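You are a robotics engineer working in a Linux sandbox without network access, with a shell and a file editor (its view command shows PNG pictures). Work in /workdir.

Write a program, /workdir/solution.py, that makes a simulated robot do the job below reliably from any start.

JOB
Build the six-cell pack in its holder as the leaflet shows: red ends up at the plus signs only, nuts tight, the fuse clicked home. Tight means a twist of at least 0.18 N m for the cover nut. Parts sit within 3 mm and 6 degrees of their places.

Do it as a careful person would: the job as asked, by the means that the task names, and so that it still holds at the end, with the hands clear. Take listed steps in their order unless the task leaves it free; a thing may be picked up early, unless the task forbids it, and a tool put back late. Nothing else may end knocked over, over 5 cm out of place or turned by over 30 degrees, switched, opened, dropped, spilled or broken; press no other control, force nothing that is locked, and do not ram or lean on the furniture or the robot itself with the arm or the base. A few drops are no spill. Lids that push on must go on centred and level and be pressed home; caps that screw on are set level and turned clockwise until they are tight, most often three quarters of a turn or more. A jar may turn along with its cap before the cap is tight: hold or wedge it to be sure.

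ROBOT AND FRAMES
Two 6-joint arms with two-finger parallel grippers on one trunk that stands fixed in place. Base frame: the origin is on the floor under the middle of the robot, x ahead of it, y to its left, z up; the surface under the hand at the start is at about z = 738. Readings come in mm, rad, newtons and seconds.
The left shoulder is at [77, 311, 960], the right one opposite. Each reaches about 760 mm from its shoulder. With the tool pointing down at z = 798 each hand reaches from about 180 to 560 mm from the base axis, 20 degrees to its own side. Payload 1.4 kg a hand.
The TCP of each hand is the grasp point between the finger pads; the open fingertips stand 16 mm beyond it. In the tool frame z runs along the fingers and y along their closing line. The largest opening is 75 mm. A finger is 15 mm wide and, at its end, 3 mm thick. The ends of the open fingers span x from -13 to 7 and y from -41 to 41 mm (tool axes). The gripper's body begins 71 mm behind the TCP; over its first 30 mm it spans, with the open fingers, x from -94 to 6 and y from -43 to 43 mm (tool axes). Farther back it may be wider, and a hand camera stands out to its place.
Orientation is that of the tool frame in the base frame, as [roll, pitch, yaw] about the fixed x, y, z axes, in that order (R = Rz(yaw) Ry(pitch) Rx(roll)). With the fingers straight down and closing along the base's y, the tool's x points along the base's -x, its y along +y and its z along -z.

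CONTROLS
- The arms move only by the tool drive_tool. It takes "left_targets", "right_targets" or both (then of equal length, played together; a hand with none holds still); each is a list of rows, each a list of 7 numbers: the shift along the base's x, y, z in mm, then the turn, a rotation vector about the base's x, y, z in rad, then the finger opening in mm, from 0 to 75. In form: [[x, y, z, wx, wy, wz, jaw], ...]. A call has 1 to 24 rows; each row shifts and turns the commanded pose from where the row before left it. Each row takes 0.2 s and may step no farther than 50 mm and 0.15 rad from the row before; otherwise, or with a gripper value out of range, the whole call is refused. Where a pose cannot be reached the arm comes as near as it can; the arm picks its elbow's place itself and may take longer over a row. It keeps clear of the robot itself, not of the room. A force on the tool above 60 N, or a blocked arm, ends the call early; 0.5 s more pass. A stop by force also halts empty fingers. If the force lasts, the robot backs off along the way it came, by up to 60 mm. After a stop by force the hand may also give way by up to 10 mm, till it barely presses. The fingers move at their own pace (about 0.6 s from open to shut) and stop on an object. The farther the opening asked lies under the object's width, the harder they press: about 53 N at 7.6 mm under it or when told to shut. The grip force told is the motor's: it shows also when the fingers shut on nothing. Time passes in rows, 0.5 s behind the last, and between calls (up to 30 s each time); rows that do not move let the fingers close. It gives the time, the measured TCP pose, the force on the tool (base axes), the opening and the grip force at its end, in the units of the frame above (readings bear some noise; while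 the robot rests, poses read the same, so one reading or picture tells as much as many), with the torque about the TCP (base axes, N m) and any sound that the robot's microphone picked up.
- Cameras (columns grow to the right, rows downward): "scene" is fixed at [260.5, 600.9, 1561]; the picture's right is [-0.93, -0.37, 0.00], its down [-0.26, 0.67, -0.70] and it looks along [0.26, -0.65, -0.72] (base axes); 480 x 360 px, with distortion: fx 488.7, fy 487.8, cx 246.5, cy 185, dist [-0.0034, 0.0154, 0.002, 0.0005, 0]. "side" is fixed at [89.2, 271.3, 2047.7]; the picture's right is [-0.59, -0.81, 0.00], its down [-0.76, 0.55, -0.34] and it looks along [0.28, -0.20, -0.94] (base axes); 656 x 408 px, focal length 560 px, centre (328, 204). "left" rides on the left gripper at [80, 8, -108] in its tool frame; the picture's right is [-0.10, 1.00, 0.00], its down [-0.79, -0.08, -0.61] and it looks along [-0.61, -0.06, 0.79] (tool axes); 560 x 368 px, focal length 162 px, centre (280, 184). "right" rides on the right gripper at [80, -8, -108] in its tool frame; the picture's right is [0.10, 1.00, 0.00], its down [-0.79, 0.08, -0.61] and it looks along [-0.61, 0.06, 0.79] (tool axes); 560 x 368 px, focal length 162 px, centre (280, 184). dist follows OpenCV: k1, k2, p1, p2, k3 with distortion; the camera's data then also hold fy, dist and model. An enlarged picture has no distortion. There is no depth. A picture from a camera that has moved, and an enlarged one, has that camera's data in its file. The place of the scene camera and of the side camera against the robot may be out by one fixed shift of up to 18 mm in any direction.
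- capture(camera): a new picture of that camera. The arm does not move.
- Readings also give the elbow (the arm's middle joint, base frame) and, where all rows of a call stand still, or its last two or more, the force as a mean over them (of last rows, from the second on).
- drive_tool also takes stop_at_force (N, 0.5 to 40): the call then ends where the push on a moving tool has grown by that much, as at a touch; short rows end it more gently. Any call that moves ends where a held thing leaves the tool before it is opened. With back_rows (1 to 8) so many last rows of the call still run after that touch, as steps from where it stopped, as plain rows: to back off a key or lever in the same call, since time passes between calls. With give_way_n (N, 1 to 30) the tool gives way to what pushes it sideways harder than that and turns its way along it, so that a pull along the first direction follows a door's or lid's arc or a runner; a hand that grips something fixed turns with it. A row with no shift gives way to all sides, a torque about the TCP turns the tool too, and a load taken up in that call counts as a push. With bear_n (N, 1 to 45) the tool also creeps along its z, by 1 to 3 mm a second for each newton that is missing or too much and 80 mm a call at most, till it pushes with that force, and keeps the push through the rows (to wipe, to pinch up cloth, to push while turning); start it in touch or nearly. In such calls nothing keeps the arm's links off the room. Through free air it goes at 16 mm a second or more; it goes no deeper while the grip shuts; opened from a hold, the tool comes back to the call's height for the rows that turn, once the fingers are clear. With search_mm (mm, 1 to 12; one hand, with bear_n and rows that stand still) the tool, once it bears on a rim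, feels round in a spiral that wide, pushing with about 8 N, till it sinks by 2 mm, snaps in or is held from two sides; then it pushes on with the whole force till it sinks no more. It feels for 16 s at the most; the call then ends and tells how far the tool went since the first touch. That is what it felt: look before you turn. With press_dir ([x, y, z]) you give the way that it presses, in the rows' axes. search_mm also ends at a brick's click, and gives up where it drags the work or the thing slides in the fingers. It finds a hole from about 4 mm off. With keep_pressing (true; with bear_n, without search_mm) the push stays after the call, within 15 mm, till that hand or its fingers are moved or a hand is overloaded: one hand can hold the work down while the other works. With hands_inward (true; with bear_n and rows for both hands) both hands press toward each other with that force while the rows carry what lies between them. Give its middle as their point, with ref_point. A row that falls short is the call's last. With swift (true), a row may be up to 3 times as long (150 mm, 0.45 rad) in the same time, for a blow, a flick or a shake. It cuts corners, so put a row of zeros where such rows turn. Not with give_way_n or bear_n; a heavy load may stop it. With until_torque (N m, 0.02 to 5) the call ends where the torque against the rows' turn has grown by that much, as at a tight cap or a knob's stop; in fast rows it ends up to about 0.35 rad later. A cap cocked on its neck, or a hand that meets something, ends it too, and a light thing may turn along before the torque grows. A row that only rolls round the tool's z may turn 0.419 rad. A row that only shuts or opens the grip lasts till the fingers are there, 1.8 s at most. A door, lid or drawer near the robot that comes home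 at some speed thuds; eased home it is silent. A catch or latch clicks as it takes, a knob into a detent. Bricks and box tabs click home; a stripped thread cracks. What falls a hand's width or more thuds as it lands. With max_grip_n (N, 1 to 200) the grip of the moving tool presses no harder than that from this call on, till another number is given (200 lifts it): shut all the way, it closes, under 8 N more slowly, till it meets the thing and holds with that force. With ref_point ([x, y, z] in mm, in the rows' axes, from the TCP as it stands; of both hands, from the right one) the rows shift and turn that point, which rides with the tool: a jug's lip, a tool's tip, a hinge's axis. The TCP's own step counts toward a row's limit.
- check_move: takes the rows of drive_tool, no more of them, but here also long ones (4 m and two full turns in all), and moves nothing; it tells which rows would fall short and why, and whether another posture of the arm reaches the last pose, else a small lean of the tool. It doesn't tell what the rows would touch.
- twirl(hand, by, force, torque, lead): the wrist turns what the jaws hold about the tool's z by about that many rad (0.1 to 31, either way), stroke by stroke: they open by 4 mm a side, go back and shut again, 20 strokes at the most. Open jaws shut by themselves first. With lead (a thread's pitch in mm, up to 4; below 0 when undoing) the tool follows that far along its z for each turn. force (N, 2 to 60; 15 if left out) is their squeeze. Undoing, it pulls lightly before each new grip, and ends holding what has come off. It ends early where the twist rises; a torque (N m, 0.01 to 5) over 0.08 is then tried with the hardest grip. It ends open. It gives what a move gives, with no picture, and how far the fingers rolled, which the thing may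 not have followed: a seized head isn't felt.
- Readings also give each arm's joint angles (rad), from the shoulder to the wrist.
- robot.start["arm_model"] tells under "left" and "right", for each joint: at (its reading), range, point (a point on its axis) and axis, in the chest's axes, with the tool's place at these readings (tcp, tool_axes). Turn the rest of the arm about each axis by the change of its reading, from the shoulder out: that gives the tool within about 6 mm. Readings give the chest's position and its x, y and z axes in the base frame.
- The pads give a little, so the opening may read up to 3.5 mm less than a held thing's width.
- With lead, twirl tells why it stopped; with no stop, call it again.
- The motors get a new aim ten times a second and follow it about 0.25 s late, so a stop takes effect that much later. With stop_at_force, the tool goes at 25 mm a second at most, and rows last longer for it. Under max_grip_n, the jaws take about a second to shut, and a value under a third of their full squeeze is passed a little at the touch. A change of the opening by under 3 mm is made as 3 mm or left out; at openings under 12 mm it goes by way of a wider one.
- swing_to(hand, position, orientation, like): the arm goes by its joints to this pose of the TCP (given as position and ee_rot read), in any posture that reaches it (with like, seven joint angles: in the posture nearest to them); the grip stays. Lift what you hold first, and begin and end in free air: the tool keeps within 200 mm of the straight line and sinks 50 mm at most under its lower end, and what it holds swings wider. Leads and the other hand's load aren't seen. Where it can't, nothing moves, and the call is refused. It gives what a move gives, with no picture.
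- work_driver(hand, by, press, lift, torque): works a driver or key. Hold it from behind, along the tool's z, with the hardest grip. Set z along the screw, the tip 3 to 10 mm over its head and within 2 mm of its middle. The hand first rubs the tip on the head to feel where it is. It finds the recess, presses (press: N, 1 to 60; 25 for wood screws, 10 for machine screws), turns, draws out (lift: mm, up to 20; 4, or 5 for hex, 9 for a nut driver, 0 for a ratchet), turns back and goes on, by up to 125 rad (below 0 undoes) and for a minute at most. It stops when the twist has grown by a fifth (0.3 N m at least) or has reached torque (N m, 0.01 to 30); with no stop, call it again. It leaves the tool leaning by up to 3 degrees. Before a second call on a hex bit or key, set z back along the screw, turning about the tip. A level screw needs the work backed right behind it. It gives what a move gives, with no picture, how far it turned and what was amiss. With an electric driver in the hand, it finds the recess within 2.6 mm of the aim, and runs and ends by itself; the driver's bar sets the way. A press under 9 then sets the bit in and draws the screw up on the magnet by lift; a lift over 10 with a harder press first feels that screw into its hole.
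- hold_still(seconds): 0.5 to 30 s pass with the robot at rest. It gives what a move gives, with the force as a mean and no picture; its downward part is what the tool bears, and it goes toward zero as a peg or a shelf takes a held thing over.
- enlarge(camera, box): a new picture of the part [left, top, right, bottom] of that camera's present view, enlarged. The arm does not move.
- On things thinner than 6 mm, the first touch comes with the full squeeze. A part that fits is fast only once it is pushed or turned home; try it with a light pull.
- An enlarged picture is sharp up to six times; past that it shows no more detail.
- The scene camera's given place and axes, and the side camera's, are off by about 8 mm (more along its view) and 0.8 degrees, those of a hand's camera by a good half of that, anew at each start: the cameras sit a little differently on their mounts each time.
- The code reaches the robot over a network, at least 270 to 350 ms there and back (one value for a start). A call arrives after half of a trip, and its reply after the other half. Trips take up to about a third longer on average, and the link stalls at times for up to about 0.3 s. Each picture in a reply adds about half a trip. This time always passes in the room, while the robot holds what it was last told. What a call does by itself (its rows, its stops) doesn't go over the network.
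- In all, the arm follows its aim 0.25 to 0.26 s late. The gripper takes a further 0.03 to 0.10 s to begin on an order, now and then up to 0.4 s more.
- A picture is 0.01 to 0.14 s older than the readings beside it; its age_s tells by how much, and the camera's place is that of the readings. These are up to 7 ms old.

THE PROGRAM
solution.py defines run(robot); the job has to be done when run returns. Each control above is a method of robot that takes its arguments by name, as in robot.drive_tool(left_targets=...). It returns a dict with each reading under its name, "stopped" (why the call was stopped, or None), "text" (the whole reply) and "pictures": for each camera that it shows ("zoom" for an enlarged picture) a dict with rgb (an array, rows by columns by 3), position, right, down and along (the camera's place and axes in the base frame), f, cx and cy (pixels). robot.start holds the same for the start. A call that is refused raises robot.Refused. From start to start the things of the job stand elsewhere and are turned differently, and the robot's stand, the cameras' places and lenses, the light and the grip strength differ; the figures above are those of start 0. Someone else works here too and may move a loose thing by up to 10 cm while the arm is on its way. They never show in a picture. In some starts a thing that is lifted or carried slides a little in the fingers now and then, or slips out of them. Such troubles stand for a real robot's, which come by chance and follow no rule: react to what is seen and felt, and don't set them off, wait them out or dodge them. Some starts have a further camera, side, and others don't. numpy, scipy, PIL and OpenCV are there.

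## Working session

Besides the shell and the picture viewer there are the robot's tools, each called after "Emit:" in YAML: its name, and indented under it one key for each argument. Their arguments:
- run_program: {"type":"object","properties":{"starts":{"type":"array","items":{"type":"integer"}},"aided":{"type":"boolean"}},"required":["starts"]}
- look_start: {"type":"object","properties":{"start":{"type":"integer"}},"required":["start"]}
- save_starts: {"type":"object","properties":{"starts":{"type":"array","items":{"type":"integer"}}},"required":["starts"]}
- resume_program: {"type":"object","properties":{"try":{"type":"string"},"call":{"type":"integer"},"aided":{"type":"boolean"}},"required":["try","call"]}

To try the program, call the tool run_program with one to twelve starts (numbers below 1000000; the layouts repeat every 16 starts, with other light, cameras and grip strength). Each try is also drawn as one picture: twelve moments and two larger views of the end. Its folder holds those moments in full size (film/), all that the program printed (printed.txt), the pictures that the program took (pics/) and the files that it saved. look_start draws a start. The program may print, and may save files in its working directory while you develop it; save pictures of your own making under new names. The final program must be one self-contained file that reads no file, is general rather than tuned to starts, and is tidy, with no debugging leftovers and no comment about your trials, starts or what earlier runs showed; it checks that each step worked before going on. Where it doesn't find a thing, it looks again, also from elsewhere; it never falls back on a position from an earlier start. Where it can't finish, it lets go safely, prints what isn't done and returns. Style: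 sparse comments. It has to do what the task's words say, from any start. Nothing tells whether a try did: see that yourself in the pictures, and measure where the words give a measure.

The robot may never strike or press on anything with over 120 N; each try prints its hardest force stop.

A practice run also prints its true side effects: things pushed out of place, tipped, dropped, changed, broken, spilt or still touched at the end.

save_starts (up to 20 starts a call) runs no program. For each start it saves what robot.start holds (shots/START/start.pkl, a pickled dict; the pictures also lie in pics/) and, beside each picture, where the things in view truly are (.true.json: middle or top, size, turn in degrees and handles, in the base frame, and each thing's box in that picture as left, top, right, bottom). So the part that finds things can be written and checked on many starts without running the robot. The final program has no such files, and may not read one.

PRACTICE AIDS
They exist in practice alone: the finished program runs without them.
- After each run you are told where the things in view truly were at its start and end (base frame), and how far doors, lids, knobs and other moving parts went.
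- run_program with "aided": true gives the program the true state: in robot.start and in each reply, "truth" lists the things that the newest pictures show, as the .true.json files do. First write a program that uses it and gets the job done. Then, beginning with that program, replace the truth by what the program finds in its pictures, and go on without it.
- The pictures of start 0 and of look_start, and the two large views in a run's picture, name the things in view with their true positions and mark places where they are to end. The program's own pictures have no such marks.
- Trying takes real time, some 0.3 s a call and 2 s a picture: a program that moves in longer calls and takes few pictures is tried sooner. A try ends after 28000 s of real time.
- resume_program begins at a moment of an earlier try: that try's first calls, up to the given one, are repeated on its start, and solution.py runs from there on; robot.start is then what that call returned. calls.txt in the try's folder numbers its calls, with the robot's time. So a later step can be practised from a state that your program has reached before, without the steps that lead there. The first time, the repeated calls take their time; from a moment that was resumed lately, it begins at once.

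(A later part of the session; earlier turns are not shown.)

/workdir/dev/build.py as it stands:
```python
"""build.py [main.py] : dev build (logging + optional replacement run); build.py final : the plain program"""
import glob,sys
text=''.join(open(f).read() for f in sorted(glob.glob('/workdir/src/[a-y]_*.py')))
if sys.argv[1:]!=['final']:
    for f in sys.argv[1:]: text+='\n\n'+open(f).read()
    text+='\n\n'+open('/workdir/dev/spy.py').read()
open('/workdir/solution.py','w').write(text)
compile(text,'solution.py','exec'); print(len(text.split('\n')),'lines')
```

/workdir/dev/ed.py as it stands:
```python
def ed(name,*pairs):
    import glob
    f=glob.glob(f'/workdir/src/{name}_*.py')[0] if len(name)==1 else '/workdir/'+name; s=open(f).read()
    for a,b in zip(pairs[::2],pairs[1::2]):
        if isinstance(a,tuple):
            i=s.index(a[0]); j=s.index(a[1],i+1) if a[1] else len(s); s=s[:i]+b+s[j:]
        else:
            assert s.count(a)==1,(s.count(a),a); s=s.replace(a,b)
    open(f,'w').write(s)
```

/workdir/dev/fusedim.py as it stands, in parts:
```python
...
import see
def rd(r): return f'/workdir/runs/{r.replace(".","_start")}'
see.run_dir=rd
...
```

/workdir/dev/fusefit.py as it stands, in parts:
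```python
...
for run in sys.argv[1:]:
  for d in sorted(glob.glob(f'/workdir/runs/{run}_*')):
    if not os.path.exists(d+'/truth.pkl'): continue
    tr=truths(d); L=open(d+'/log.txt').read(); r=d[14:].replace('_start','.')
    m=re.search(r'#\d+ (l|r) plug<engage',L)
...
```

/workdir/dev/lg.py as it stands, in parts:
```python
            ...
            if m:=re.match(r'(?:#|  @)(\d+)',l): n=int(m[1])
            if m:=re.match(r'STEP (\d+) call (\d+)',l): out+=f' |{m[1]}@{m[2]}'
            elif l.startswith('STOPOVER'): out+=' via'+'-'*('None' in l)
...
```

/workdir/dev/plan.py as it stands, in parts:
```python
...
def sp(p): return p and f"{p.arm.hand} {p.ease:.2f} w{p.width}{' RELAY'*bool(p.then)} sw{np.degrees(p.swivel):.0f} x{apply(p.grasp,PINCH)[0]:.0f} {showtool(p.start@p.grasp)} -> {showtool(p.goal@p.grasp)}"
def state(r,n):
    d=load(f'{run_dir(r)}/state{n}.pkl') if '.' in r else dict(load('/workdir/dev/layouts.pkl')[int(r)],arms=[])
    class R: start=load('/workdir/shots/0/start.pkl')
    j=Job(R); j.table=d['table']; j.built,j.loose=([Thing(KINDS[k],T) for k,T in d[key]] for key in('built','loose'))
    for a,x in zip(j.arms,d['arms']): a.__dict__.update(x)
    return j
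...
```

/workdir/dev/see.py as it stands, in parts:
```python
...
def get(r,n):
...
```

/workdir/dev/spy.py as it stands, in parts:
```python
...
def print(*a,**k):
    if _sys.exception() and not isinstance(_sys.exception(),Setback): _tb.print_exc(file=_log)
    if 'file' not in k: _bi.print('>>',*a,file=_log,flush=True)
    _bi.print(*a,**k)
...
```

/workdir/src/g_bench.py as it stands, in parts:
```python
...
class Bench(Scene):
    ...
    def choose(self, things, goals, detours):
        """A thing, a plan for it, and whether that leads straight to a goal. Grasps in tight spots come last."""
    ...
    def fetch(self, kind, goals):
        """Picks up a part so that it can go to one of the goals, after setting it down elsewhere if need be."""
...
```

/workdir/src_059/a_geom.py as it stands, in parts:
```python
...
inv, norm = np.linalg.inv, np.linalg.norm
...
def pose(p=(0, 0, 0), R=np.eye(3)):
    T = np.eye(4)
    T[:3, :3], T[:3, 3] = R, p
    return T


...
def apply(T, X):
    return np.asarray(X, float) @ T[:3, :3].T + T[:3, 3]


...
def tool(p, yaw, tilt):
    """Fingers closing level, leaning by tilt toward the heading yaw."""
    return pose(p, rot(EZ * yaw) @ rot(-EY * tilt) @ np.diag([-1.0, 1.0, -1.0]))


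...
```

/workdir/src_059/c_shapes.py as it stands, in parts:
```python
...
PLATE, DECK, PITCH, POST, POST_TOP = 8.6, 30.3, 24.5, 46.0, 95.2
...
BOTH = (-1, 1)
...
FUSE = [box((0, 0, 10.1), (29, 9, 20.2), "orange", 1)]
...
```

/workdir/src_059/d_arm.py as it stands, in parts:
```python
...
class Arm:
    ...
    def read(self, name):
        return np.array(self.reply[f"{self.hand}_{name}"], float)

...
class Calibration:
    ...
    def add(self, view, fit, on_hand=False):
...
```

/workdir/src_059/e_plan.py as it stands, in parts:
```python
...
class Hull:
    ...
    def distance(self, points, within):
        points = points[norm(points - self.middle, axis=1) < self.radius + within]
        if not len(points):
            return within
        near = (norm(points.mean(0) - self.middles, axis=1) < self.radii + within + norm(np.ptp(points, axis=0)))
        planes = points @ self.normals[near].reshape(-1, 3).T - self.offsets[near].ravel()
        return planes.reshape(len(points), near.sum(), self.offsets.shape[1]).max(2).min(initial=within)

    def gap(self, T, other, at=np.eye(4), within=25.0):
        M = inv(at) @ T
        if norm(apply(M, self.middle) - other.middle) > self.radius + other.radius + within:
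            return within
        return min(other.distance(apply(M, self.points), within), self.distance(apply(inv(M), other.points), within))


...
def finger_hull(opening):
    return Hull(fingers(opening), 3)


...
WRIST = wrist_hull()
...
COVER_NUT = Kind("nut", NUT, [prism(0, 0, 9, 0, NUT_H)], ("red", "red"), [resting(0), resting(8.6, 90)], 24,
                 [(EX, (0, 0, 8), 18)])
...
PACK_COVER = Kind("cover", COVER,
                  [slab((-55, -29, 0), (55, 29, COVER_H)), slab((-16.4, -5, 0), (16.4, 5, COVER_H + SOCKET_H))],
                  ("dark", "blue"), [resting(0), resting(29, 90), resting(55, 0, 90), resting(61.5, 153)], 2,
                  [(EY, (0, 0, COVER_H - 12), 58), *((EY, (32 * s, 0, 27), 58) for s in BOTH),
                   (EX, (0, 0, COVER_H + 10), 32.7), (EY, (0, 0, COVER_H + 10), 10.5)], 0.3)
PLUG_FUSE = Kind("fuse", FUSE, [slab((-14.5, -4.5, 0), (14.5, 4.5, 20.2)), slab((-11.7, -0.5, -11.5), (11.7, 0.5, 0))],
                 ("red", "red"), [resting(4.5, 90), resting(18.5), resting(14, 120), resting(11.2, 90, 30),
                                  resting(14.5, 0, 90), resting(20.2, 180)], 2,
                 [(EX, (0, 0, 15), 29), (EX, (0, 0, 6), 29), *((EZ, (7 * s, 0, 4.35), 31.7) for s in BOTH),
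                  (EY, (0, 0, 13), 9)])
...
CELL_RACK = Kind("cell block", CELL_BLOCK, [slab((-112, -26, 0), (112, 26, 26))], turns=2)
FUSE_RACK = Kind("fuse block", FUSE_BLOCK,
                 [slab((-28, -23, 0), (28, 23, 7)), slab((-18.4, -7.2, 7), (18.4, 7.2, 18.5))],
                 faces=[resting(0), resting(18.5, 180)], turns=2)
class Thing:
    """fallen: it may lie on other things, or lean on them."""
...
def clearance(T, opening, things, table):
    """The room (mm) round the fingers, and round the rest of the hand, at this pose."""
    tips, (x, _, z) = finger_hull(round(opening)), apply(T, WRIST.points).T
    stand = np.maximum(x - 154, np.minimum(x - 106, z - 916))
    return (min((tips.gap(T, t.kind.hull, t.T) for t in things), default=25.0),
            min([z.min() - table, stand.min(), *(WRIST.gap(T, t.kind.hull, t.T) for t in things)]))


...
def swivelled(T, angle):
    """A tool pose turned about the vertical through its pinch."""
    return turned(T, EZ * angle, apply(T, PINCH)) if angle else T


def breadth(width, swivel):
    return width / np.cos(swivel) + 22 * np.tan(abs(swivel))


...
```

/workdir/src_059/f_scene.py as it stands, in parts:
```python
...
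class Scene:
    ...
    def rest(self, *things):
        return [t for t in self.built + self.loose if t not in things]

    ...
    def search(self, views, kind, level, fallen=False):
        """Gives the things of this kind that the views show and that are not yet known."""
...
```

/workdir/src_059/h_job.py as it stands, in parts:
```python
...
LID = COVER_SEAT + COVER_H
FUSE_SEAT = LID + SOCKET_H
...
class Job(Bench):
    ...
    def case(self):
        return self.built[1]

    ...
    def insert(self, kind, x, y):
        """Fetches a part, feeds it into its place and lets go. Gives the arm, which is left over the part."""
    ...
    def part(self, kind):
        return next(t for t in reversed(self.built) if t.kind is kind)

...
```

```bash
cd /workdir && sed -n 1,59p src/e_plan.py; cat > /tmp/p.py <<'E'
import sys; sys.path.insert(0,'/workdir/dev')
from plan import *
for r,n,goal,miss,w in (('060.205',105,(444.4,83,755.6),(1.8,5.6,12),49.5),('060.333',104,(447.6,82.9,756.8),(1.7,7.3,17),48.7),('060.282',128,(441.9,80.9,770.8),(0.6,-3.8,11.7),47),('059.234',130,(439.9,81.6,768.9),(2.3,-3.8,6),37.8),('059.205',102,(446.7,83.2,756.5),(1.1,-3.1,7.2),33.9)):
    j=state(r,1); v=get(r,n); F=v.fits[-1]['T']; H=j.built[0].T
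    for name,T in ('goal',pose(goal,v.tool[:3,:3])),('stall',pose(np.add(goal,miss),v.tool[:3,:3])):
        print(r,name,{t.kind.name:(round(float(finger_hull(round(w)).gap(T,t.kind.hull,F if t.kind is PLUG_FUSE else t.T)),1),round(float(WRIST.gap(T,t.kind.hull,t.T)),1)) for t in j.rest() if min(finger_hull(round(w)).gap(T,t.kind.hull,t.T),WRIST.gap(T,t.kind.hull,t.T))<20}, 'tips in holder',apply(inv(H)@T,[(0,s*(w/2+1.5),16) for s in BOTH]).round(1).tolist())
E
python /tmp/p.py; cd dev; python many.py 2 1.3 060.205:105p 060.333:104p 060.282:128p 060.282:123p
```

```text
# ------------------------------------------------------ clearance and grasps

class Hull:
    """Convex pieces that stand for a body when clearances are reckoned."""

    def __init__(self, solids, step=4.0):
        most = max(len(s.offsets) for s in solids)
        self.normals = np.array([np.resize(s.normals, (most, 3)) for s in solids])
        self.offsets = np.array([np.resize(s.offsets, most) for s in solids])
        self.middles, self.radii = np.array([s.middle for s in solids]), np.array([s.radius for s in solids])
        points = []
        for s in solids:
            faces = abs(s.corners @ s.normals.T - s.offsets) < 1e-3
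            for i, j in itertools.combinations(range(len(s.corners)), 2):
                if (faces[i] & faces[j]).sum() > 1:
                    a, b = s.corners[i], s.corners[j]
                    points.append(np.linspace(a, b, int(norm(a - b) / step) + 2))
        self.points = np.unique(np.vstack(points).round(1), axis=0)
        self.middle = self.points.mean(0)
        self.radius = norm(self.points - self.middle, axis=1).max()

    def distance(self, points, within):
        points = points[norm(points - self.middle, axis=1) < self.radius + within]
        if not len(points):
            return within
        near = (norm(points.mean(0) - self.middles, axis=1) < self.radii + within + norm(np.ptp(points, axis=0)))
        planes = points @ self.normals[near].reshape(-1, 3).T - self.offsets[near].ravel()
        return planes.reshape(len(points), near.sum(), self.offsets.shape[1]).max(2).min(initial=within)

    def gap(self, T, other, at=np.eye(4), within=25.0):
        M = inv(at) @ T
        if norm(apply(M, self.middle) - other.middle) > self.radius + other.radius + within:
            return within
        return min(other.distance(apply(M, self.points), within), self.distance(apply(inv(M), other.points), within))


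def slab(low, high):
    return Solid(list(itertools.product(*zip(low, high))), "table")


def prism(x, y, r, z0, z1):
    a = (np.arange(8) + 0.5) * np.pi / 4
    return Solid([(x + 1.04 * r * np.cos(t), y + 1.04 * r * np.sin(t), z) for t in a for z in (z0, z1)], "table")


@functools.cache
def finger_hull(opening):
    return Hull(fingers(opening), 3)


def wrist_hull():
    stalk = Solid([(x, y, z + h) for x, z in ((-20, -160), (80, -108)) for y in (-12, 12) for h in (-10, 10)], "table")
    return Hull([slab((-96, -64, -101), (8, 64, -58)), prism(-44, 0, 40, -170, -101), prism(-44, 0, 62, -270, -150),
                 slab((63, -24, -125), (97, 24, -91)), stalk], 8)


WRIST = wrist_hull()
060.205 goal {'holder': (3.8, 25.0), 'case': (6.8, 14.3), 'cover': (5.4, 8.2), 'red-up cell': (25.0, 9.8), 'fuse': (6.2, 25.0)} tips in holder [[10.1, -73.9, -9.2], [-31.6, -47.5, 8.8]]
060.205 stall {'holder': (9.8, 25.0), 'case': (7.6, 18.2), 'cover': (4.8, 15.0), 'red-up cell': (25.0, 15.8), 'fuse': (1.7, 25.0)} tips in holder [[4.7, -71.6, 2.8], [-37.0, -45.2, 20.8]]
060.333 goal {'holder': (4.2, 25.0), 'case': (4.5, 12.2), 'cover': (3.1, 8.4), 'red-up cell': (25.0, 12.4), 'fuse': (5.1, 25.0)} tips in holder [[10.8, -71.9, -7.8], [-30.1, -45.1, 9.0]]
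060.333 stall {'holder': (10.4, 25.0), 'case': (5.5, 20.6), 'cover': (1.7, 21.0), 'fuse': (5.7, 25.0)} tips in holder [[3.7, -69.5, 9.2], [-37.2, -42.7, 26.0]]
060.282 goal {'holder': (2.1, 25.0), 'case': (13.2, 18.1), 'cover': (4.7, 4.3), 'red-up cell': (12.1, 9.6), 'fuse': (6.2, 25.0)} tips in holder [[15.2, -89.5, -5.5], [-26.0, -62.0, 1.1]]
060.282 stall {'holder': (10.2, 25.0), 'case': (15.1, 18.3), 'cover': (7.6, 12.0), 'red-up cell': (17.0, 15.2), 'fuse': (7.7, 25.0)} tips in holder [[19.0, -88.8, 6.2], [-22.3, -61.3, 12.8]]
059.234 goal {'holder': (5.9, 25.0), 'case': (18.5, 19.1), 'cover': (10.5, 8.2), 'red-up cell': (12.5, 9.3), 'fuse': (1.8, 25.0)} tips in holder [[10.9, -87.2, -6.0], [-23.2, -66.3, 2.3]]
059.234 stall {'holder': (7.9, 25.0), 'case': (16.6, 17.6), 'cover': (10.8, 12.2), 'red-up cell': (17.2, 13.6), 'fuse': (2.8, 25.0)} tips in holder [[14.6, -84.8, -0.0], [-19.4, -63.9, 8.3]]
059.205 goal {'holder': (3.1, 25.0), 'case': (7.5, 16.5), 'cover': (7.7, 9.5), 'red-up cell': (25.0, 6.1), 'fuse': (0.5, 25.0)} tips in holder [[3.5, -70.7, -5.3], [-21.2, -45.9, 6.5]]
059.205 stall {'holder': (6.5, 25.0), 'case': (7.4, 20.2), 'cover': (8.0, 13.3), 'red-up cell': (25.0, 9.6), 'fuse': (-0.2, 25.0)} tips in holder [[6.7, -69.9, 1.9], [-18.1, -45.1, 13.7]]
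```

View /workdir/out/a.png

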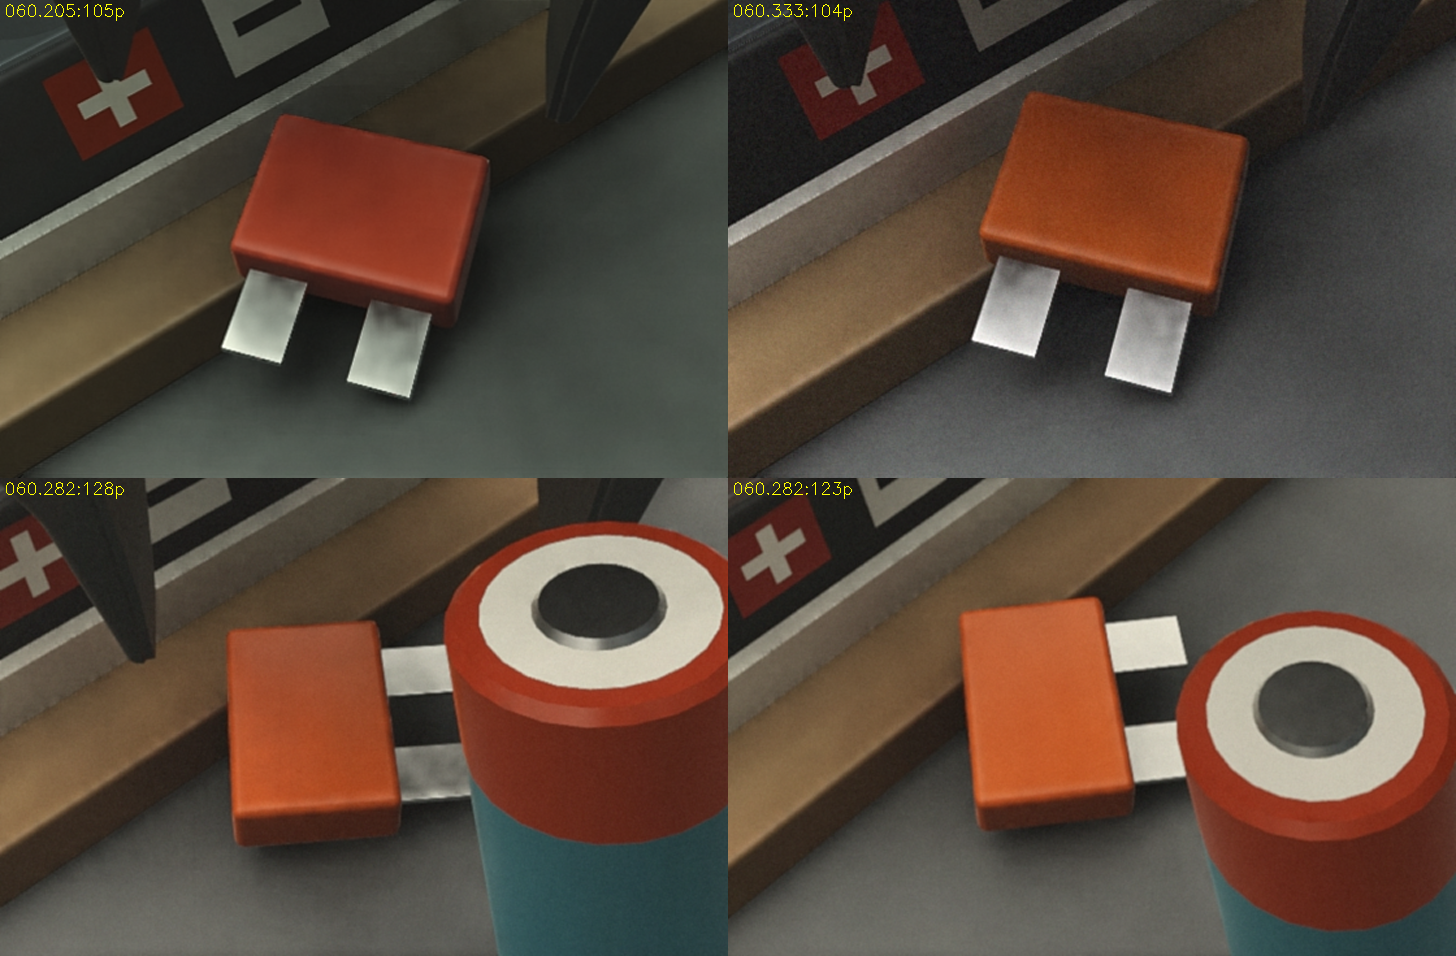

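```bash
cd /workdir && cat > dev/stall.py <<'E'
"""stall.py RUN... : model clearances at the pose reached in first fuse picks"""
from plan import *
import re,see,plan
see.run_dir=plan.run_dir=lambda r:f'/workdir/runs/{r.replace(".","_start")}'
rows=[]
for run in sys.argv[1:]:
  for d in sorted(glob.glob(f'/workdir/runs/{run}_*')):
    L=open(d+'/log.txt').read(); r=d[14:].replace('_start','.')
    step=int(re.findall(r'STEP (\d+)',L)[-1])
    m=re.search(r'@(\d+) sight<pick FUSE[^#]*#\d+ . pick<fetch[^@]*@(\d+) sight<pick FUSE[^#]*#\d+ (.) pick<fetch n\d \[(.*?)\] y(\S+) t(\S+) miss\[(.*?)\].* w(\S+)/',L)
    if not m: continue
    j=state(r,step); v=get(r,int(m[2])); F=v.fits[-1]['T']; goal,miss=(np.array(m[i].split(),float) for i in(4,7)); w=float(m[8])
    f0=next((t for t in j.loose if t.kind is PLUG_FUSE),None)
    if f0 is None: continue
    sh=(F-f0.T)[:3,3]*(1,1,0)
    if norm(sh)>12: continue
    T=pose(goal+miss-sh,v.tool[:3,:3]); c=j.part(PACK_COVER); fg,wg=finger_hull(round(w)).gap(T,c.kind.hull,c.T),WRIST.gap(T,c.kind.hull,c.T)
    P=apply(inv(T)@c.T,c.kind.hull.points); near=min(P,key=lambda p:WRIST.distance(p[None],60))
    posts=apply(inv(T)@j.case.T,[(POST*s,0,POST_TOP) for s in BOTH])
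    if min(fg,wg)<20: rows.append((wg,f'{r} {m[3]} y{m[5]} t{m[6]} w{w:.0f} missz {miss[2]:.0f} finger {fg:.1f} wrist {wg:.1f} at {near.round()} posts {posts.round().tolist()}'))
for _,s in sorted(rows): print(s)
E
cd dev; python stall.py 036 037 038 052 053 054 056 058 059 060
```

```text
036.35 l y-26 t29 w38 missz 0 finger 24.9 wrist 8.8 at [-57. -73. -49.] posts [[-79.0, -74.0, -47.0], [-110.0, -157.0, -21.0]]
056.269 l y-40 t25 w34 missz 0 finger 7.4 wrist 9.0 at [-16.  74. -46.] posts [[-39.0, 93.0, -41.0], [-108.0, 32.0, -34.0]]
054.211 l y-26 t29 w40 missz 1 finger 24.4 wrist 9.1 at [-53. -74. -50.] posts [[-79.0, -73.0, -46.0], [-111.0, -156.0, -20.0]]
060.307 l y-51 t18 w59 missz -0 finger 17.3 wrist 9.8 at [-64. -72. -47.] posts [[-92.0, -57.0, -51.0], [-157.0, -114.0, -20.0]]
037.52 r y-36 t-11 w49 missz 2 finger 25.0 wrist 10.0 at [-104.   74.  -97.] posts [[-81.0, 138.0, -103.0], [-144.0, 72.0, -114.0]]
054.227 l y-26 t29 w40 missz 2 finger 24.8 wrist 10.1 at [-56. -73. -48.] posts [[-78.0, -75.0, -46.0], [-110.0, -157.0, -20.0]]
058.317 l y-41 t22 w34 missz 4 finger 6.1 wrist 10.4 at [-11.  74. -47.] posts [[-35.0, 94.0, -42.0], [-104.0, 33.0, -36.0]]
037.51 l y-26 t29 w37 missz 7 finger 25.0 wrist 11.2 at [-48. -75. -47.] posts [[-76.0, -74.0, -42.0], [-108.0, -156.0, -16.0]]
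059.234 l y-33 t18 w38 missz 6 finger 9.7 wrist 11.3 at [-74.  65. -44.] posts [[-61.0, 92.0, -41.0], [-111.0, 15.0, -40.0]]
060.234 l y-34 t24 w47 missz 3 finger 11.0 wrist 11.4 at [-41.  75. -44.] posts [[-67.0, 91.0, -40.0], [-117.0, 15.0, -33.0]]
060.1005 l y-40 t23 w44 missz 4 finger 4.2 wrist 11.4 at [-10.  75. -45.] posts [[-34.0, 95.0, -39.0], [-102.0, 33.0, -34.0]]
060.282 l y-35 t19 w47 missz 12 finger 7.0 wrist 11.9 at [-73.  59. -44.] posts [[-59.0, 86.0, -43.0], [-111.0, 10.0, -36.0]]
056.1005 l y-40 t22 w34 missz 5 finger 7.7 wrist 12.5 at [-10.  76. -43.] posts [[-34.0, 95.0, -38.0], [-101.0, 33.0, -32.0]]
058.275 l y-6 t45 w51 missz 4 finger 25.0 wrist 12.5 at [-39. -76. -47.] posts [[-71.0, -86.0, -38.0], [-68.0, -178.0, -30.0]]
060.349 l y-39 t23 w44 missz 6 finger 4.7 wrist 13.0 at [ -8.  77. -42.] posts [[-36.0, 93.0, -36.0], [-103.0, 30.0, -30.0]]
053.221 l y32 t24 w42 missz 3 finger 8.2 wrist 13.1 at [-86.   9. -42.] posts [[-107.0, -15.0, -37.0], [-60.0, -94.0, -35.0]]
054.228 r y-36 t-5 w49 missz 5 finger 25.0 wrist 13.3 at [-108.   77.  -83.] posts [[-92.0, 132.0, -94.0], [-158.0, 67.0, -96.0]]
059.205 l y-40 t22 w34 missz 7 finger 8.2 wrist 13.3 at [ -6.  77. -41.] posts [[-33.0, 94.0, -36.0], [-101.0, 32.0, -31.0]]
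036.45 l y32 t26 w43 missz -0 finger 8.6 wrist 13.4 at [-87.   9. -43.] posts [[-108.0, -14.0, -38.0], [-62.0, -93.0, -38.0]]
058.1005 l y-40 t23 w34 missz 10 finger 7.7 wrist 14.0 at [ -5.  78. -41.] posts [[-31.0, 94.0, -35.0], [-99.0, 32.0, -29.0]]
036.43 r y-0 t34 w46 missz 2 finger 21.5 wrist 14.9 at [ -9. -80. -88.] posts [[-36.0, -92.0, -81.0], [-34.0, -183.0, -85.0]]
060.205 r y-26 t21 w50 missz 12 finger 0.1 wrist 15.0 at [-85. -18. -42.] posts [[-48.0, 80.0, -29.0], [-104.0, 7.0, -36.0]]
054.212 l y-36 t-7 w49 missz 2 finger 25.0 wrist 15.1 at [-111.   76.  -87.] posts [[-93.0, 134.0, -98.0], [-158.0, 69.0, -100.0]]
054.232 r y28 t28 w52 missz -2 finger 25.0 wrist 15.3 at [-85. -75. -42.] posts [[-153.0, 0.0, -15.0], [-116.0, -81.0, -37.0]]
059.291 l y-3 t30 w51 missz 1 finger 25.0 wrist 15.7 at [-26. -80. -42.] posts [[-66.0, -90.0, -53.0], [-65.0, -181.0, -46.0]]
036.56 r y28 t29 w51 missz -2 finger 25.0 wrist 16.1 at [-88. -74. -40.] posts [[-154.0, 3.0, -14.0], [-119.0, -80.0, -34.0]]
060.211 l y-3 t30 w60 missz 1 finger 24.9 wrist 16.6 at [-29. -81. -45.] posts [[-67.0, -90.0, -52.0], [-67.0, -182.0, -45.0]]
038.74 l y-34 t39 w39 missz 1 finger 20.7 wrist 16.8 at [-54.  78. -38.] posts [[-82.0, 88.0, -25.0], [-128.0, 11.0, -2.0]]
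037.58 l y-35 t38 w40 missz 1 finger 21.5 wrist 16.8 at [-57.  75. -38.] posts [[-85.0, 85.0, -26.0], [-130.0, 9.0, -1.0]]
038.59 r y-0 t40 w45 missz 2 finger 22.9 wrist 16.8 at [-13. -81. -89.] posts [[-41.0, -92.0, -78.0], [-39.0, -184.0, -82.0]]
058.291 l y-3 t30 w51 missz 1 finger 25.0 wrist 17.2 at [-24. -81. -43.] posts [[-64.0, -91.0, -54.0], [-64.0, -183.0, -47.0]]
053.219 r y-0 t35 w46 missz 0 finger 24.2 wrist 17.8 at [-10. -83. -88.] posts [[-38.0, -94.0, -80.0], [-35.0, -185.0, -84.0]]
038.54 l y-18 t16 w42 missz 2 finger 25.0 wrist 18.8 at [-115.   21.  -39.] posts [[-149.0, 24.0, -47.0], [-183.0, -61.0, -38.0]]
037.88 r y28 t29 w51 missz 6 finger 25.0 wrist 18.9 at [-81. -69. -34.] posts [[-147.0, 6.0, -5.0], [-113.0, -76.0, -27.0]]
038.69 r y101 t10 w52 missz 2 finger 25.0 wrist 19.2 at [ 26. -83. -78.] posts [[-57.0, -119.0, -74.0], [34.0, -111.0, -90.0]]
060.333 r y-29 t18 w49 missz 17 finger -0.2 wrist 19.3 at [-83. -21. -37.] posts [[-46.0, 77.0, -26.0], [-102.0, 5.0, -32.0]]
054.234 l y-35 t40 w39 missz -0 finger 21.5 wrist 19.5 at [-57.  77. -36.] posts [[-84.0, 88.0, -23.0], [-130.0, 12.0, 1.0]]
052.203 r y-0 t39 w46 missz 4 finger 25.0 wrist 19.8 at [-12. -85. -86.] posts [[-40.0, -95.0, -75.0], [-37.0, -187.0, -80.0]]
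052.205 l y-29 t37 w40 missz 2 finger 10.8 wrist 20.0 at [-33.  80. -33.] posts [[-60.0, 90.0, -21.0], [-116.0, 18.0, -11.0]]
056.237 r y46 t38 w38 missz 6 finger 13.0 wrist 23.1 at [-19. -89. -32.] posts [[-104.0, -34.0, 0.0], [-45.0, -102.0, -19.0]]
037.61 r y41 t45 w37 missz 0 finger 15.9 wrist 25.0 at [-31. -90. -30.] posts [[-110.0, -34.0, 9.0], [-54.0, -103.0, -13.0]]
038.77 r y42 t45 w37 missz 8 finger 12.7 wrist 25.0 at [-22. -89. -26.] posts [[-103.0, -33.0, 12.0], [-46.0, -102.0, -10.0]]
056.253 r y43 t49 w38 missz -1 finger 16.2 wrist 25.0 at [-34. -90. -27.] posts [[-112.0, -36.0, 18.0], [-56.0, -104.0, -9.0]]
058.285 r y43 t49 w37 missz 3 finger 16.2 wrist 25.0 at [-31. -89. -32.] posts [[-110.0, -36.0, 14.0], [-55.0, -104.0, -16.0]]
058.301 r y43 t49 w38 missz 2 finger 15.1 wrist 25.0 at [-30. -91. -28.] posts [[-108.0, -36.0, 17.0], [-54.0, -105.0, -10.0]]
059.221 r y21 t41 w50 missz 4 finger 17.3 wrist 25.0 at [-53. -81. -25.] posts [[-114.0, 4.0, -11.0], [-83.0, -82.0, -13.0]]
```

```bash
cd /workdir && cat > /tmp/p.py <<'E'
import sys; sys.path.insert(0,'/workdir/dev')
from plan import *
import see,plan
see.run_dir=plan.run_dir=lambda r:f'/workdir/runs/{r.replace(".","_start")}'
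for r in sys.argv[1:]:
    j=state(r,1 if int(r[:3])>55 else 10); kind=PLUG_FUSE
    if int(r[:3])>55: j.loose=[t for t in j.loose if t.kind in (PLUG_FUSE,CELL_RACK,FUSE_RACK)]; j.built+=[Thing(COVER_NUT,j.case.T@pose((POST*s,0,LID))) for s in BOTH]
    things=[t for t in j.loose if t.kind is kind]
    thing,p,direct=j.choose(things,[j.case.T@pose((0,0,FUSE_SEAT))@S for S in kind.turns],True)
    wide=breadth(p.width,p.swivel); T=swivelled(p.start@p.grasp,p.swivel)
    print(r,sp(p)[:62],'| tips %.1f'%clearance(T,wide+15,j.rest(thing),j.table)[0],'cover %.1f wrist %.1f'%clearance(T,wide+15,j.built[1:],j.table),flush=True)
E
python /tmp/p.py 060.205 060.333 060.282 060.234 060.1005 060.349 & python /tmp/p.py 036.45 053.221 052.205 037.61 038.77 038.74 058.317; wait
```

```text
060.205 left 0.59 w29 sw12 x2 [449  84 753] y-39 t32 -> [344 242 752]  | tips 1.9 cover 6.1 wrist 14.7
036.45 left 0.59 w31.7 sw-12 x-5 [444  77 755] y43 t23 -> [330 118 75 | tips 1.7 cover 4.0 wrist 6.1
060.333 left 0.56 w29 sw12 x2 [448  85 752] y-39 t37 -> [344 242 752]  | tips 2.1 cover 7.9 wrist 17.0
060.282 left 1.35 w31.7 sw0 x5 [441  84 766] y-34 t42 -> [ 290 -109  7 | tips 2.8 cover 19.3 wrist 14.0
053.221 left 0.55 w31.7 sw-12 x-4 [443  75 754] y45 t24 -> [333 293 75 | tips 0.7 cover 6.0 wrist 7.8
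060.234 left 1.29 w31.7 sw0 x5 [441  84 765] y-35 t40 -> [330 306 767] | tips 2.0 cover 19.7 wrist 19.7
060.1005 left 0.93 w29 sw0 x2 [446  84 753] y-40 t37 -> [ 344 -122  751 | tips 2.2 cover 7.3 wrist 14.9
052.205 left 0.60 w29 sw12 x2 [447  84 752] y-39 t37 -> [344 242 751]  | tips 2.6 cover 7.6 wrist 18.7
060.349 left 0.85 w29 sw0 x2 [447  84 752] y-39 t37 -> [344 240 751] y | tips 1.8 cover 7.1 wrist 14.9
037.61 right 1.03 w31.7 sw0 x-5 [443  75 755] y42 t37 -> [292 108 756 | tips 2.9 cover 10.4 wrist 18.8
038.77 right 0.98 w31.7 sw0 x-5 [444  75 754] y42 t37 -> [292 108 755 | tips 2.6 cover 9.5 wrist 18.6
038.74 left 1.25 w31.7 sw0 x5 [441  85 764] y-35 t41 -> [ 290 -109  7 | tips 1.8 cover 18.7 wrist 16.6
058.317 left 0.86 w29 sw0 x2 [447  86 752] y-39 t41 -> [ 293 -121  751 | tips 0.9 cover 5.2 wrist 15.1
```

```bash
cd /workdir && python - <<'E'
import sys; sys.path.insert(0,'dev')
from ed import ed
ed('g','for spare in (7, 15))','for spare in (7, 12))','15 if wider > room - 2 else','12 if wider > room - 1.3 else')
E
python dev/build.py final; rm -rf src_061; cp -r src src_061; cp solution.py out/solution_061.py; awk 'length>120' solution.py | wc -l; grep -n "open(\|pickle\|truth\|MOST" solution.py; python -m pyflakes solution.py 2>&1 | head -5
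```

```text
1817 lines
0
python3.13: No module named pyflakes
```

Emit:
run_program:
  starts: [1012,1013,1014,1015,1016,1017,1018,1019,1020,1021,1022,1023]

```text
start 1012: the program ran to its end; ended at 1458 s after 787 calls; force stops 0; side effects: none; picture: runs/061_start1012/film.png
truly, at the start (base frame, mm): round cell middle [354.0, 223.0, 772.0], turned -7.0 degrees; round cell middle [468.0, 292.0, 778.0], turned -175.0 degrees; round cell middle [313.0, 294.0, 747.0], turned 99.0 degrees; round cell middle [540.0, 299.0, 778.0], turned -175.0 degrees; round cell middle [517.0, 359.0, 772.0], turned 93.0 degrees; round cell middle [576.0, 302.0, 778.0], turned -175.0 degrees; contact board middle [346.0, -27.0, 741.0], turned 73.0 degrees; pack cover middle [630.0, 134.0, 770.0], turned 37.0 degrees; cover nut middle [480.0, -53.0, 743.0], turned -138.0 degrees; cover nut middle [520.0, -144.0, 743.0], turned 17.0 degrees; plug-in fuse middle [330.0, 88.0, 741.0], turned 51.0 degrees; cell block middle [486.0, 294.0, 750.0], turned 5.0 degrees
truly, at the end (base frame, mm): round cell middle [519.0, 81.0, 785.0], turned -14.0 degrees; round cell middle [521.0, 57.0, 785.0], turned 141.0 degrees; round cell middle [497.0, 54.0, 785.0], turned 164.0 degrees; round cell middle [494.0, 78.0, 785.0], turned 140.0 degrees; round cell middle [493.0, 103.0, 785.0], turned -6.0 degrees; round cell middle [517.0, 105.0, 785.0], turned 141.0 degrees; contact board middle [507.0, 80.0, 824.0], turned -84.0 degrees; pack cover middle [507.0, 80.0, 809.0], turned 96.0 degrees; cover nut middle [503.0, 125.0, 836.0], turned 101.0 degrees; cover nut middle [511.0, 34.0, 836.0], turned 5.0 degrees; plug-in fuse middle [507.0, 80.0, 848.0],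 turned 97.0 degrees; cell block middle [482.0, 295.0, 750.0], turned 5.0 degrees; fuse block middle [415.0, 196.0, 746.0], turned -85.0 degrees; cell case middle [508.0, 75.0, 794.0], turned -85.0 degrees
contact board: the contact board is not as it was seen
The pack is built.

start 1013: the program ran to its end; ended at 1391 s after 767 calls; force stops 0; side effects: none; picture: runs/061_start1013/film.png
truly, at the start (base frame, mm): 
truly, at the end (base frame, mm): 
The pack is built.

start 1014: the program ran to its end; ended at 1317 s after 713 calls; force stops 0; side effects: none; picture: runs/061_start1014/film.png
truly, at the start (base frame, mm): 
truly, at the end (base frame, mm): 
fuse: the fuse is not as it was seen
The pack is built.

start 1015: the program ran to its end; ended at 1262 s after 704 calls; force stops 0; side effects: none; picture: runs/061_start1015/film.png
truly, at the start (base frame, mm): round cell middle [508.0, 187.0, 769.0], turned -63.0 degrees; round cell middle [489.0, 94.0, 775.0], turned 180.0 degrees; round cell middle [427.0, 164.0, 769.0], turned -46.0 degrees; round cell middle [561.0, 93.0, 775.0], turned 180.0 degrees; round cell middle [610.0, 171.0, 769.0], turned 109.0 degrees; round cell middle [597.0, 93.0, 775.0], turned 180.0 degrees; contact board middle [334.0, -78.0, 738.0], turned -65.0 degrees; pack cover middle [388.0, -240.0, 767.0], turned 118.0 degrees; cover nut middle [513.0, -254.0, 740.0], turned 25.0 degrees; cover nut middle [503.0, -392.0, 740.0], turned -83.0 degrees; plug-in fuse middle [297.0, 16.0, 738.0], turned 74.0 degrees; fuse block middle [426.0, 4.0, 743.0], turned -90.0 degrees; video antenna middle [460.0, 698.0, 777.0], turned -90.0 degrees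; cell case middle [505.0, -126.0, 791.0], turned -90.0 degrees; cell block middle [507.0, 93.0, 747.0], turned 0.0 degrees; thumb nut middle [343.0, 797.0, 740.0], turned -90.0 degrees
truly, at the end (base frame, mm): round cell middle [494.0, -96.0, 782.0], turned -34.0 degrees; round cell middle [518.0, -96.0, 782.0], turned 166.0 degrees; round cell middle [518.0, -121.0, 782.0], turned -78.0 degrees; round cell middle [518.0, -146.0, 782.0], turned 148.0 degrees; round cell middle [493.0, -146.0, 782.0], turned 91.0 degrees; round cell middle [493.0, -121.0, 782.0], turned 150.0 degrees; contact board middle [506.0, -121.0, 821.0], turned -90.0 degrees; pack cover middle [506.0, -121.0, 806.0], turned -91.0 degrees; cover nut middle [506.0, -75.0, 833.0], turned -56.0 degrees; cover nut middle [505.0, -167.0, 833.0], turned -53.0 degrees; plug-in fuse middle [506.0, -120.0, 845.0], turned 90.0 degrees; video antenna middle [460.0, 698.0, 777.0], turned -90.0 degrees; cell case middle [505.0, -126.0, 791.0], turned -90.0 degrees; cell block middle [499.0, 97.0, 747.0], turned 0.0 degrees
The pack is built.

start 1016: the program ran to its end; ended at 1421 s after 828 calls; force stops 0; side effects: none; picture: runs/061_start1016/film.png
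truly, at the start (base frame, mm): round cell middle [438.0, 266.0, 777.0], turned -130.0 degrees; round cell middle [561.0, 208.0, 783.0], turned -179.0 degrees; round cell middle [543.0, 297.0, 777.0], turned 48.0 degrees; round cell middle [633.0, 209.0, 783.0], turned -179.0 degrees; round cell middle [443.0, 108.0, 777.0], turned 21.0 degrees; round cell middle [669.0, 210.0, 783.0], turned -179.0 degrees; contact board middle [421.0, -33.0, 746.0], turned 87.0 degrees; pack cover middle [469.0, -314.0, 776.0], turned -115.0 degrees; cover nut middle [628.0, -126.0, 748.0], turned 27.0 degrees; cover nut middle [526.0, -184.0, 748.0], turned 72.0 degrees; plug-in fuse middle [485.0, -30.0, 747.0], turned 28.0 degrees
truly, at the end (base frame, mm): round cell middle [577.0, 6.0, 790.0], turned -113.0 degrees; round cell middle [602.0, 7.0, 790.0], turned 149.0 degrees; round cell middle [578.0, -42.0, 790.0], turned 20.0 degrees; round cell middle [603.0, -42.0, 790.0], turned 148.0 degrees; round cell middle [602.0, -18.0, 790.0], turned -7.0 degrees; round cell middle [577.0, -18.0, 790.0], turned 149.0 degrees; contact board middle [590.0, -18.0, 829.0], turned -89.0 degrees; pack cover middle [590.0, -18.0, 815.0], turned -89.0 degrees; cover nut middle [589.0, 28.0, 842.0], turned -48.0 degrees; cover nut middle [591.0, -64.0, 842.0], turned 54.0 degrees; plug-in fuse middle [590.0, -18.0, 853.0], turned 92.0 degrees; cell block middle [579.0, 209.0, 755.0], turned 1.0 degrees; fuse block middle [507.0, 105.0, 751.0], turned -89.0 degrees
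The pack is built.

start 1017: the program ran to its end; ended at 1411 s after 806 calls; force stops 0; side effects: none; picture: runs/061_start1017/film.png
truly, at the start (base frame, mm): round cell middle [470.0, 75.0, 773.0], turned 178.0 degrees; round cell middle [541.0, 72.0, 773.0], turned 178.0 degrees; round cell middle [409.0, 112.0, 767.0], turned 104.0 degrees; round cell middle [613.0, 70.0, 773.0], turned 178.0 degrees; round cell middle [550.0, 138.0, 767.0], turned -98.0 degrees; round cell middle [649.0, 68.0, 773.0], turned 178.0 degrees; contact board middle [358.0, -176.0, 736.0], turned 173.0 degrees; pack cover middle [663.0, -62.0, 765.0], turned 131.0 degrees; cover nut middle [584.0, -272.0, 738.0], turned -161.0 degrees; cover nut middle [547.0, -358.0, 738.0], turned 167.0 degrees; plug-in fuse middle [344.0, -59.0, 736.0], turned -110.0 degrees; cell case middle [548.0, -140.0, 789.0], turned -95.0 degrees; fuse block middle [480.0, -4.0, 741.0], turned -95.0 degrees; cell block middle [559.0, 72.0, 745.0], turned -2.0 degrees; video antenna middle [568.0, 685.0, 775.0], turned -95.0 degrees
truly, at the end (base frame, mm): round cell middle [539.0, -110.0, 780.0], turned -140.0 degrees; round cell middle [564.0, -112.0, 780.0], turned 175.0 degrees; round cell middle [561.0, -136.0, 780.0], turned 82.0 degrees; round cell middle [559.0, -160.0, 780.0], turned -170.0 degrees; round cell middle [534.0, -158.0, 780.0], turned -133.0 degrees; round cell middle [537.0, -134.0, 780.0], turned 145.0 degrees; contact board middle [549.0, -135.0, 819.0], turned -94.0 degrees; pack cover middle [549.0, -135.0, 804.0], turned -95.0 degrees; cover nut middle [553.0, -90.0, 832.0], turned -148.0 degrees; cover nut middle [545.0, -181.0, 832.0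], turned 166.0 degrees; plug-in fuse middle [549.0, -135.0, 843.0], turned 85.0 degrees; cell case middle [549.0, -140.0, 789.0], turned -95.0 degrees; video antenna middle [568.0, 685.0, 775.0], turned -95.0 degrees
The pack is built.

start 1018: the program ran to its end; ended at 1435 s after 780 calls; force stops 0; side effects: none; picture: runs/061_start1018/film.png
truly, at the start (base frame, mm): round cell middle [385.0, 91.0, 780.0], turned 112.0 degrees; round cell middle [505.0, 286.0, 786.0], turned 178.0 degrees; round cell middle [319.0, 215.0, 780.0], turned 152.0 degrees; round cell middle [577.0, 284.0, 786.0], turned 178.0 degrees; round cell middle [609.0, 188.0, 780.0], turned -144.0 degrees; round cell middle [613.0, 283.0, 786.0], turned 178.0 degrees; contact board middle [669.0, -171.0, 749.0], turned -114.0 degrees; pack cover middle [656.0, 15.0, 779.0], turned 102.0 degrees; cover nut middle [478.0, -149.0, 751.0], turned 77.0 degrees; cover nut middle [547.0, -251.0, 751.0], turned -80.0 degrees; plug-in fuse middle [446.0, 76.0, 754.0], turned 143.0 degrees; cell block middle [523.0, 286.0, 758.0], turned -2.0 degrees; fuse block middle [440.0, 198.0, 754.0], turned -92.0 degrees
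truly, at the end (base frame, mm): round cell middle [529.0, 70.0, 793.0], turned 107.0 degrees; round cell middle [530.0, 95.0, 793.0], turned 133.0 degrees; round cell middle [506.0, 96.0, 793.0], turned 138.0 degrees; round cell middle [528.0, 46.0, 793.0], turned 160.0 degrees; round cell middle [504.0, 47.0, 793.0], turned 140.0 degrees; round cell middle [505.0, 71.0, 793.0], turned 133.0 degrees; contact board middle [517.0, 70.0, 832.0], turned -91.0 degrees; pack cover middle [517.0, 70.0, 818.0], turned 89.0 degrees; cover nut middle [518.0, 116.0, 845.0], turned -15.0 degrees; cover nut middle [516.0, 24.0, 845.0], turned -34.0 degrees; plug-in fuse middle [517.0, 70.0, 856.0], turned 88.0 degrees; fuse block middle [440.0, 198.0, 754.0], turned -92.0 degrees; cell block middle [522.0, 286.0, 758.0], turned -1.0 degrees
red-down cell: stopped in row 5 (left hand): the held thing left the tool; the commanded pose is now the measured one
The pack is built.

start 1019: the program ran to its end; ended at 1301 s after 685 calls; force stops 0; side effects: none; picture: runs/061_start1019/film.png
truly, at the start (base frame, mm): round cell middle [300.0, 87.0, 770.0], turned -2.0 degrees; round cell middle [516.0, 109.0, 776.0], turned 180.0 degrees; round cell middle [534.0, 211.0, 770.0], turned 4.0 degrees; round cell middle [588.0, 109.0, 776.0], turned 180.0 degrees; round cell middle [632.0, -38.0, 770.0], turned 175.0 degrees; round cell middle [624.0, 108.0, 776.0], turned 180.0 degrees; contact board middle [362.0, -155.0, 739.0], turned -56.0 degrees; pack cover middle [618.0, -136.0, 768.0], turned -96.0 degrees; cover nut middle [418.0, -256.0, 741.0], turned 55.0 degrees; cover nut middle [455.0, -352.0, 741.0], turned 65.0 degrees; plug-in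 fuse middle [541.0, 39.0, 739.0], turned 0.0 degrees; cell case middle [509.0, -101.0, 792.0], turned -93.0 degrees; fuse block middle [436.0, 32.0, 744.0], turned -93.0 degrees; video antenna middle [501.0, 724.0, 778.0], turned -93.0 degrees; cell block middle [534.0, 109.0, 748.0], turned 0.0 degrees
truly, at the end (base frame, mm): round cell middle [522.0, -97.0, 783.0], turned -37.0 degrees; round cell middle [521.0, -121.0, 783.0], turned 144.0 degrees; round cell middle [499.0, -71.0, 783.0], turned 31.0 degrees; round cell middle [524.0, -72.0, 783.0], turned 146.0 degrees; round cell middle [496.0, -120.0, 783.0], turned 156.0 degrees; round cell middle [498.0, -96.0, 783.0], turned 144.0 degrees; contact board middle [511.0, -97.0, 822.0], turned -93.0 degrees; pack cover middle [511.0, -95.0, 807.0], turned -93.0 degrees; cover nut middle [513.0, -50.0, 834.0], turned 66.0 degrees; cover nut middle [508.0, -142.0, 834.0], turned 53.0 degrees; plug-in fuse middle [511.0, -95.0, 846.0], turned 86.0 degrees; video antenna middle [501.0, 724.0, 778.0], turned -93.0 degrees; cell case middle [510.0, -101.0, 792.0], turned -93.0 degrees; cell block middle [532.0, 110.0, 748.0], turned 0.0 degrees
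The pack is built.

start 1020: the program ran to its end; ended at 1378 s after 760 calls; force stops 0; side effects: none; picture: runs/061_start1020/film.png
truly, at the start (base frame, mm): 
truly, at the end (base frame, mm): 
cover: the cover is not as it was seen
The pack is built.

start 1021: the program ran to its end; ended at 1330 s after 753 calls; force stops 0; side effects: none; picture: runs/061_start1021/film.png
truly, at the start (base frame, mm): round cell middle [387.0, 366.0, 771.0], turned 166.0 degrees; round cell middle [457.0, 349.0, 771.0], turned 166.0 degrees; round cell middle [331.0, 167.0, 765.0], turned -85.0 degrees; round cell middle [527.0, 332.0, 771.0], turned 166.0 degrees; round cell middle [539.0, 232.0, 765.0], turned 9.0 degrees; round cell middle [562.0, 323.0, 771.0], turned 166.0 degrees; contact board middle [469.0, -232.0, 734.0], turned 30.0 degrees; pack cover middle [631.0, 66.0, 764.0], turned 117.0 degrees; cover nut middle [479.0, -96.0, 736.0], turned 63.0 degrees; cover nut middle [610.0, -144.0, 736.0], turned -160.0 degrees; plug-in fuse middle [451.0, 87.0, 741.0], turned 50.0 degrees; cell block middle [475.0, 344.0, 743.0], turned -14.0 degrees; cell case middle [515.0, 79.0, 787.0], turned -85.0 degrees; fuse block middle [424.0, 200.0, 739.0], turned -85.0 degrees
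truly, at the end (base frame, mm): round cell middle [500.0, 107.0, 778.0], turned -164.0 degrees; round cell middle [502.0, 83.0, 778.0], turned 128.0 degrees; round cell middle [527.0, 85.0, 778.0], turned -78.0 degrees; round cell middle [529.0, 60.0, 778.0], turned 127.0 degrees; round cell middle [504.0, 58.0, 778.0], turned -61.0 degrees; round cell middle [525.0, 109.0, 778.0], turned 128.0 degrees; contact board middle [515.0, 83.0, 817.0], turned -85.0 degrees; pack cover middle [515.0, 84.0, 803.0], turned 95.0 degrees; cover nut middle [519.0, 37.0, 830.0], turned 20.0 degrees; cover nut middle [510.0, 129.0, 830.0], turned -153.0 degrees; plug-in fuse middle [515.0, 84.0, 841.0], turned 95.0 degrees; cell block middle [474.0, 346.0, 743.0], turned -14.0 degrees; fuse block middle [424.0, 200.0, 739.0], turned -85.0 degrees
The pack is built.

start 1022: the program ran to its end; ended at 1601 s after 844 calls; force stops 0; side effects: none; picture: runs/061_start1022/film.png
truly, at the start (base frame, mm): round cell middle [331.0, 293.0, 778.0], turned 117.0 degrees; round cell middle [538.0, 255.0, 784.0], turned -175.0 degrees; round cell middle [381.0, 253.0, 778.0], turned -29.0 degrees; round cell middle [609.0, 261.0, 784.0], turned -175.0 degrees; round cell middle [536.0, 322.0, 778.0], turned -127.0 degrees; round cell middle [645.0, 264.0, 784.0], turned -175.0 degrees; contact board middle [355.0, 135.0, 747.0], turned -143.0 degrees; pack cover middle [670.0, 145.0, 776.0], turned -68.0 degrees; cover nut middle [471.0, -22.0, 749.0], turned 40.0 degrees; cover nut middle [587.0, -203.0, 749.0], turned -144.0 degrees; plug-in fuse middle [387.0, 179.0, 756.0], turned 91.0 degrees; cell block middle [556.0, 257.0, 756.0], turned 5.0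 degrees; fuse block middle [479.0, 157.0, 752.0], turned -86.0 degrees; cell case middle [569.0, 34.0, 800.0], turned -86.0 degrees
truly, at the end (base frame, mm): round cell middle [554.0, 62.0, 791.0], turned 105.0 degrees; round cell middle [580.0, 64.0, 791.0], turned 153.0 degrees; round cell middle [559.0, 12.0, 791.0], turned -52.0 degrees; round cell middle [583.0, 14.0, 791.0], turned 153.0 degrees; round cell middle [581.0, 39.0, 791.0], turned -146.0 degrees; round cell middle [556.0, 37.0, 791.0], turned 153.0 degrees; contact board middle [570.0, 38.0, 830.0], turned -86.0 degrees; pack cover middle [570.0, 39.0, 815.0], turned -86.0 degrees; cover nut middle [573.0, -8.0, 843.0], turned 15.0 degrees; cover nut middle [565.0, 84.0, 843.0], turned -153.0 degrees; plug-in fuse middle [570.0, 39.0, 854.0], turned 95.0 degrees; cell block middle [555.0, 257.0, 756.0], turned 5.0 degrees; fuse block middle [479.0, 157.0, 752.0], turned -86.0 degrees
red-up cell: stopped in row 5 (right hand): the held thing left the tool; the commanded pose is now the measured one
red-up cell: stopped in row 5 (right hand): the held thing left the tool; the commanded pose is now the measured one
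fuse: the fuse is not as it was seen
The pack is built.

start 1023: the program ran to its end; ended at 1447 s after 820 calls; force stops 0; side effects: none; picture: runs/061_start1023/film.png
truly, at the start (base frame, mm): round cell middle [321.0, 119.0, 770.0], turned 12.0 degrees; round cell middle [514.0, 182.0, 776.0], turned -178.0 degrees; round cell middle [323.0, 211.0, 770.0], turned 146.0 degrees; round cell middle [586.0, 185.0, 776.0], turned -178.0 degrees; round cell middle [597.0, 92.0, 770.0], turned -57.0 degrees; round cell middle [622.0, 186.0, 776.0], turned -178.0 degrees; contact board middle [363.0, -25.0, 739.0], turned 36.0 degrees; pack cover middle [489.0, -319.0, 768.0], turned 85.0 degrees; cover nut middle [512.0, -129.0, 741.0], turned -54.0 degrees; cover nut middle [613.0, -232.0, 741.0], turned -35.0 degrees; plug-in fuse middle [369.0, 115.0, 739.0], turned -97.0 degrees; fuse block middle [465.0, 99.0, 744.0], turned -90.0 degrees; cell case middle [544.0, -31.0, 791.0], turned -90.0 degrees; cell block middle [532.0, 183.0, 748.0], turned 2.0 degrees
truly, at the end (base frame, mm): round cell middle [556.0, -27.0, 783.0], turned -12.0 degrees; round cell middle [556.0, -2.0, 783.0], turned -180.0 degrees; round cell middle [532.0, -2.0, 783.0], turned 116.0 degrees; round cell middle [556.0, -51.0, 783.0], turned 148.0 degrees; round cell middle [531.0, -51.0, 783.0], turned -87.0 degrees; round cell middle [531.0, -27.0, 783.0], turned 150.0 degrees; contact board middle [545.0, -26.0, 821.0], turned -90.0 degrees; pack cover middle [545.0, -26.0, 807.0], turned 90.0 degrees; cover nut middle [544.0, 20.0, 834.0], turned -140.0 degrees; cover nut middle [544.0, -72.0, 834.0], turned -5.0 degrees; plug-in fuse middle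 [545.0, -26.0, 846.0], turned 89.0 degrees; cell block middle [528.0, 181.0, 748.0], turned 3.0 degrees; fuse block middle [465.0, 99.0, 744.0], turned -90.0 degrees
The pack is built.
```

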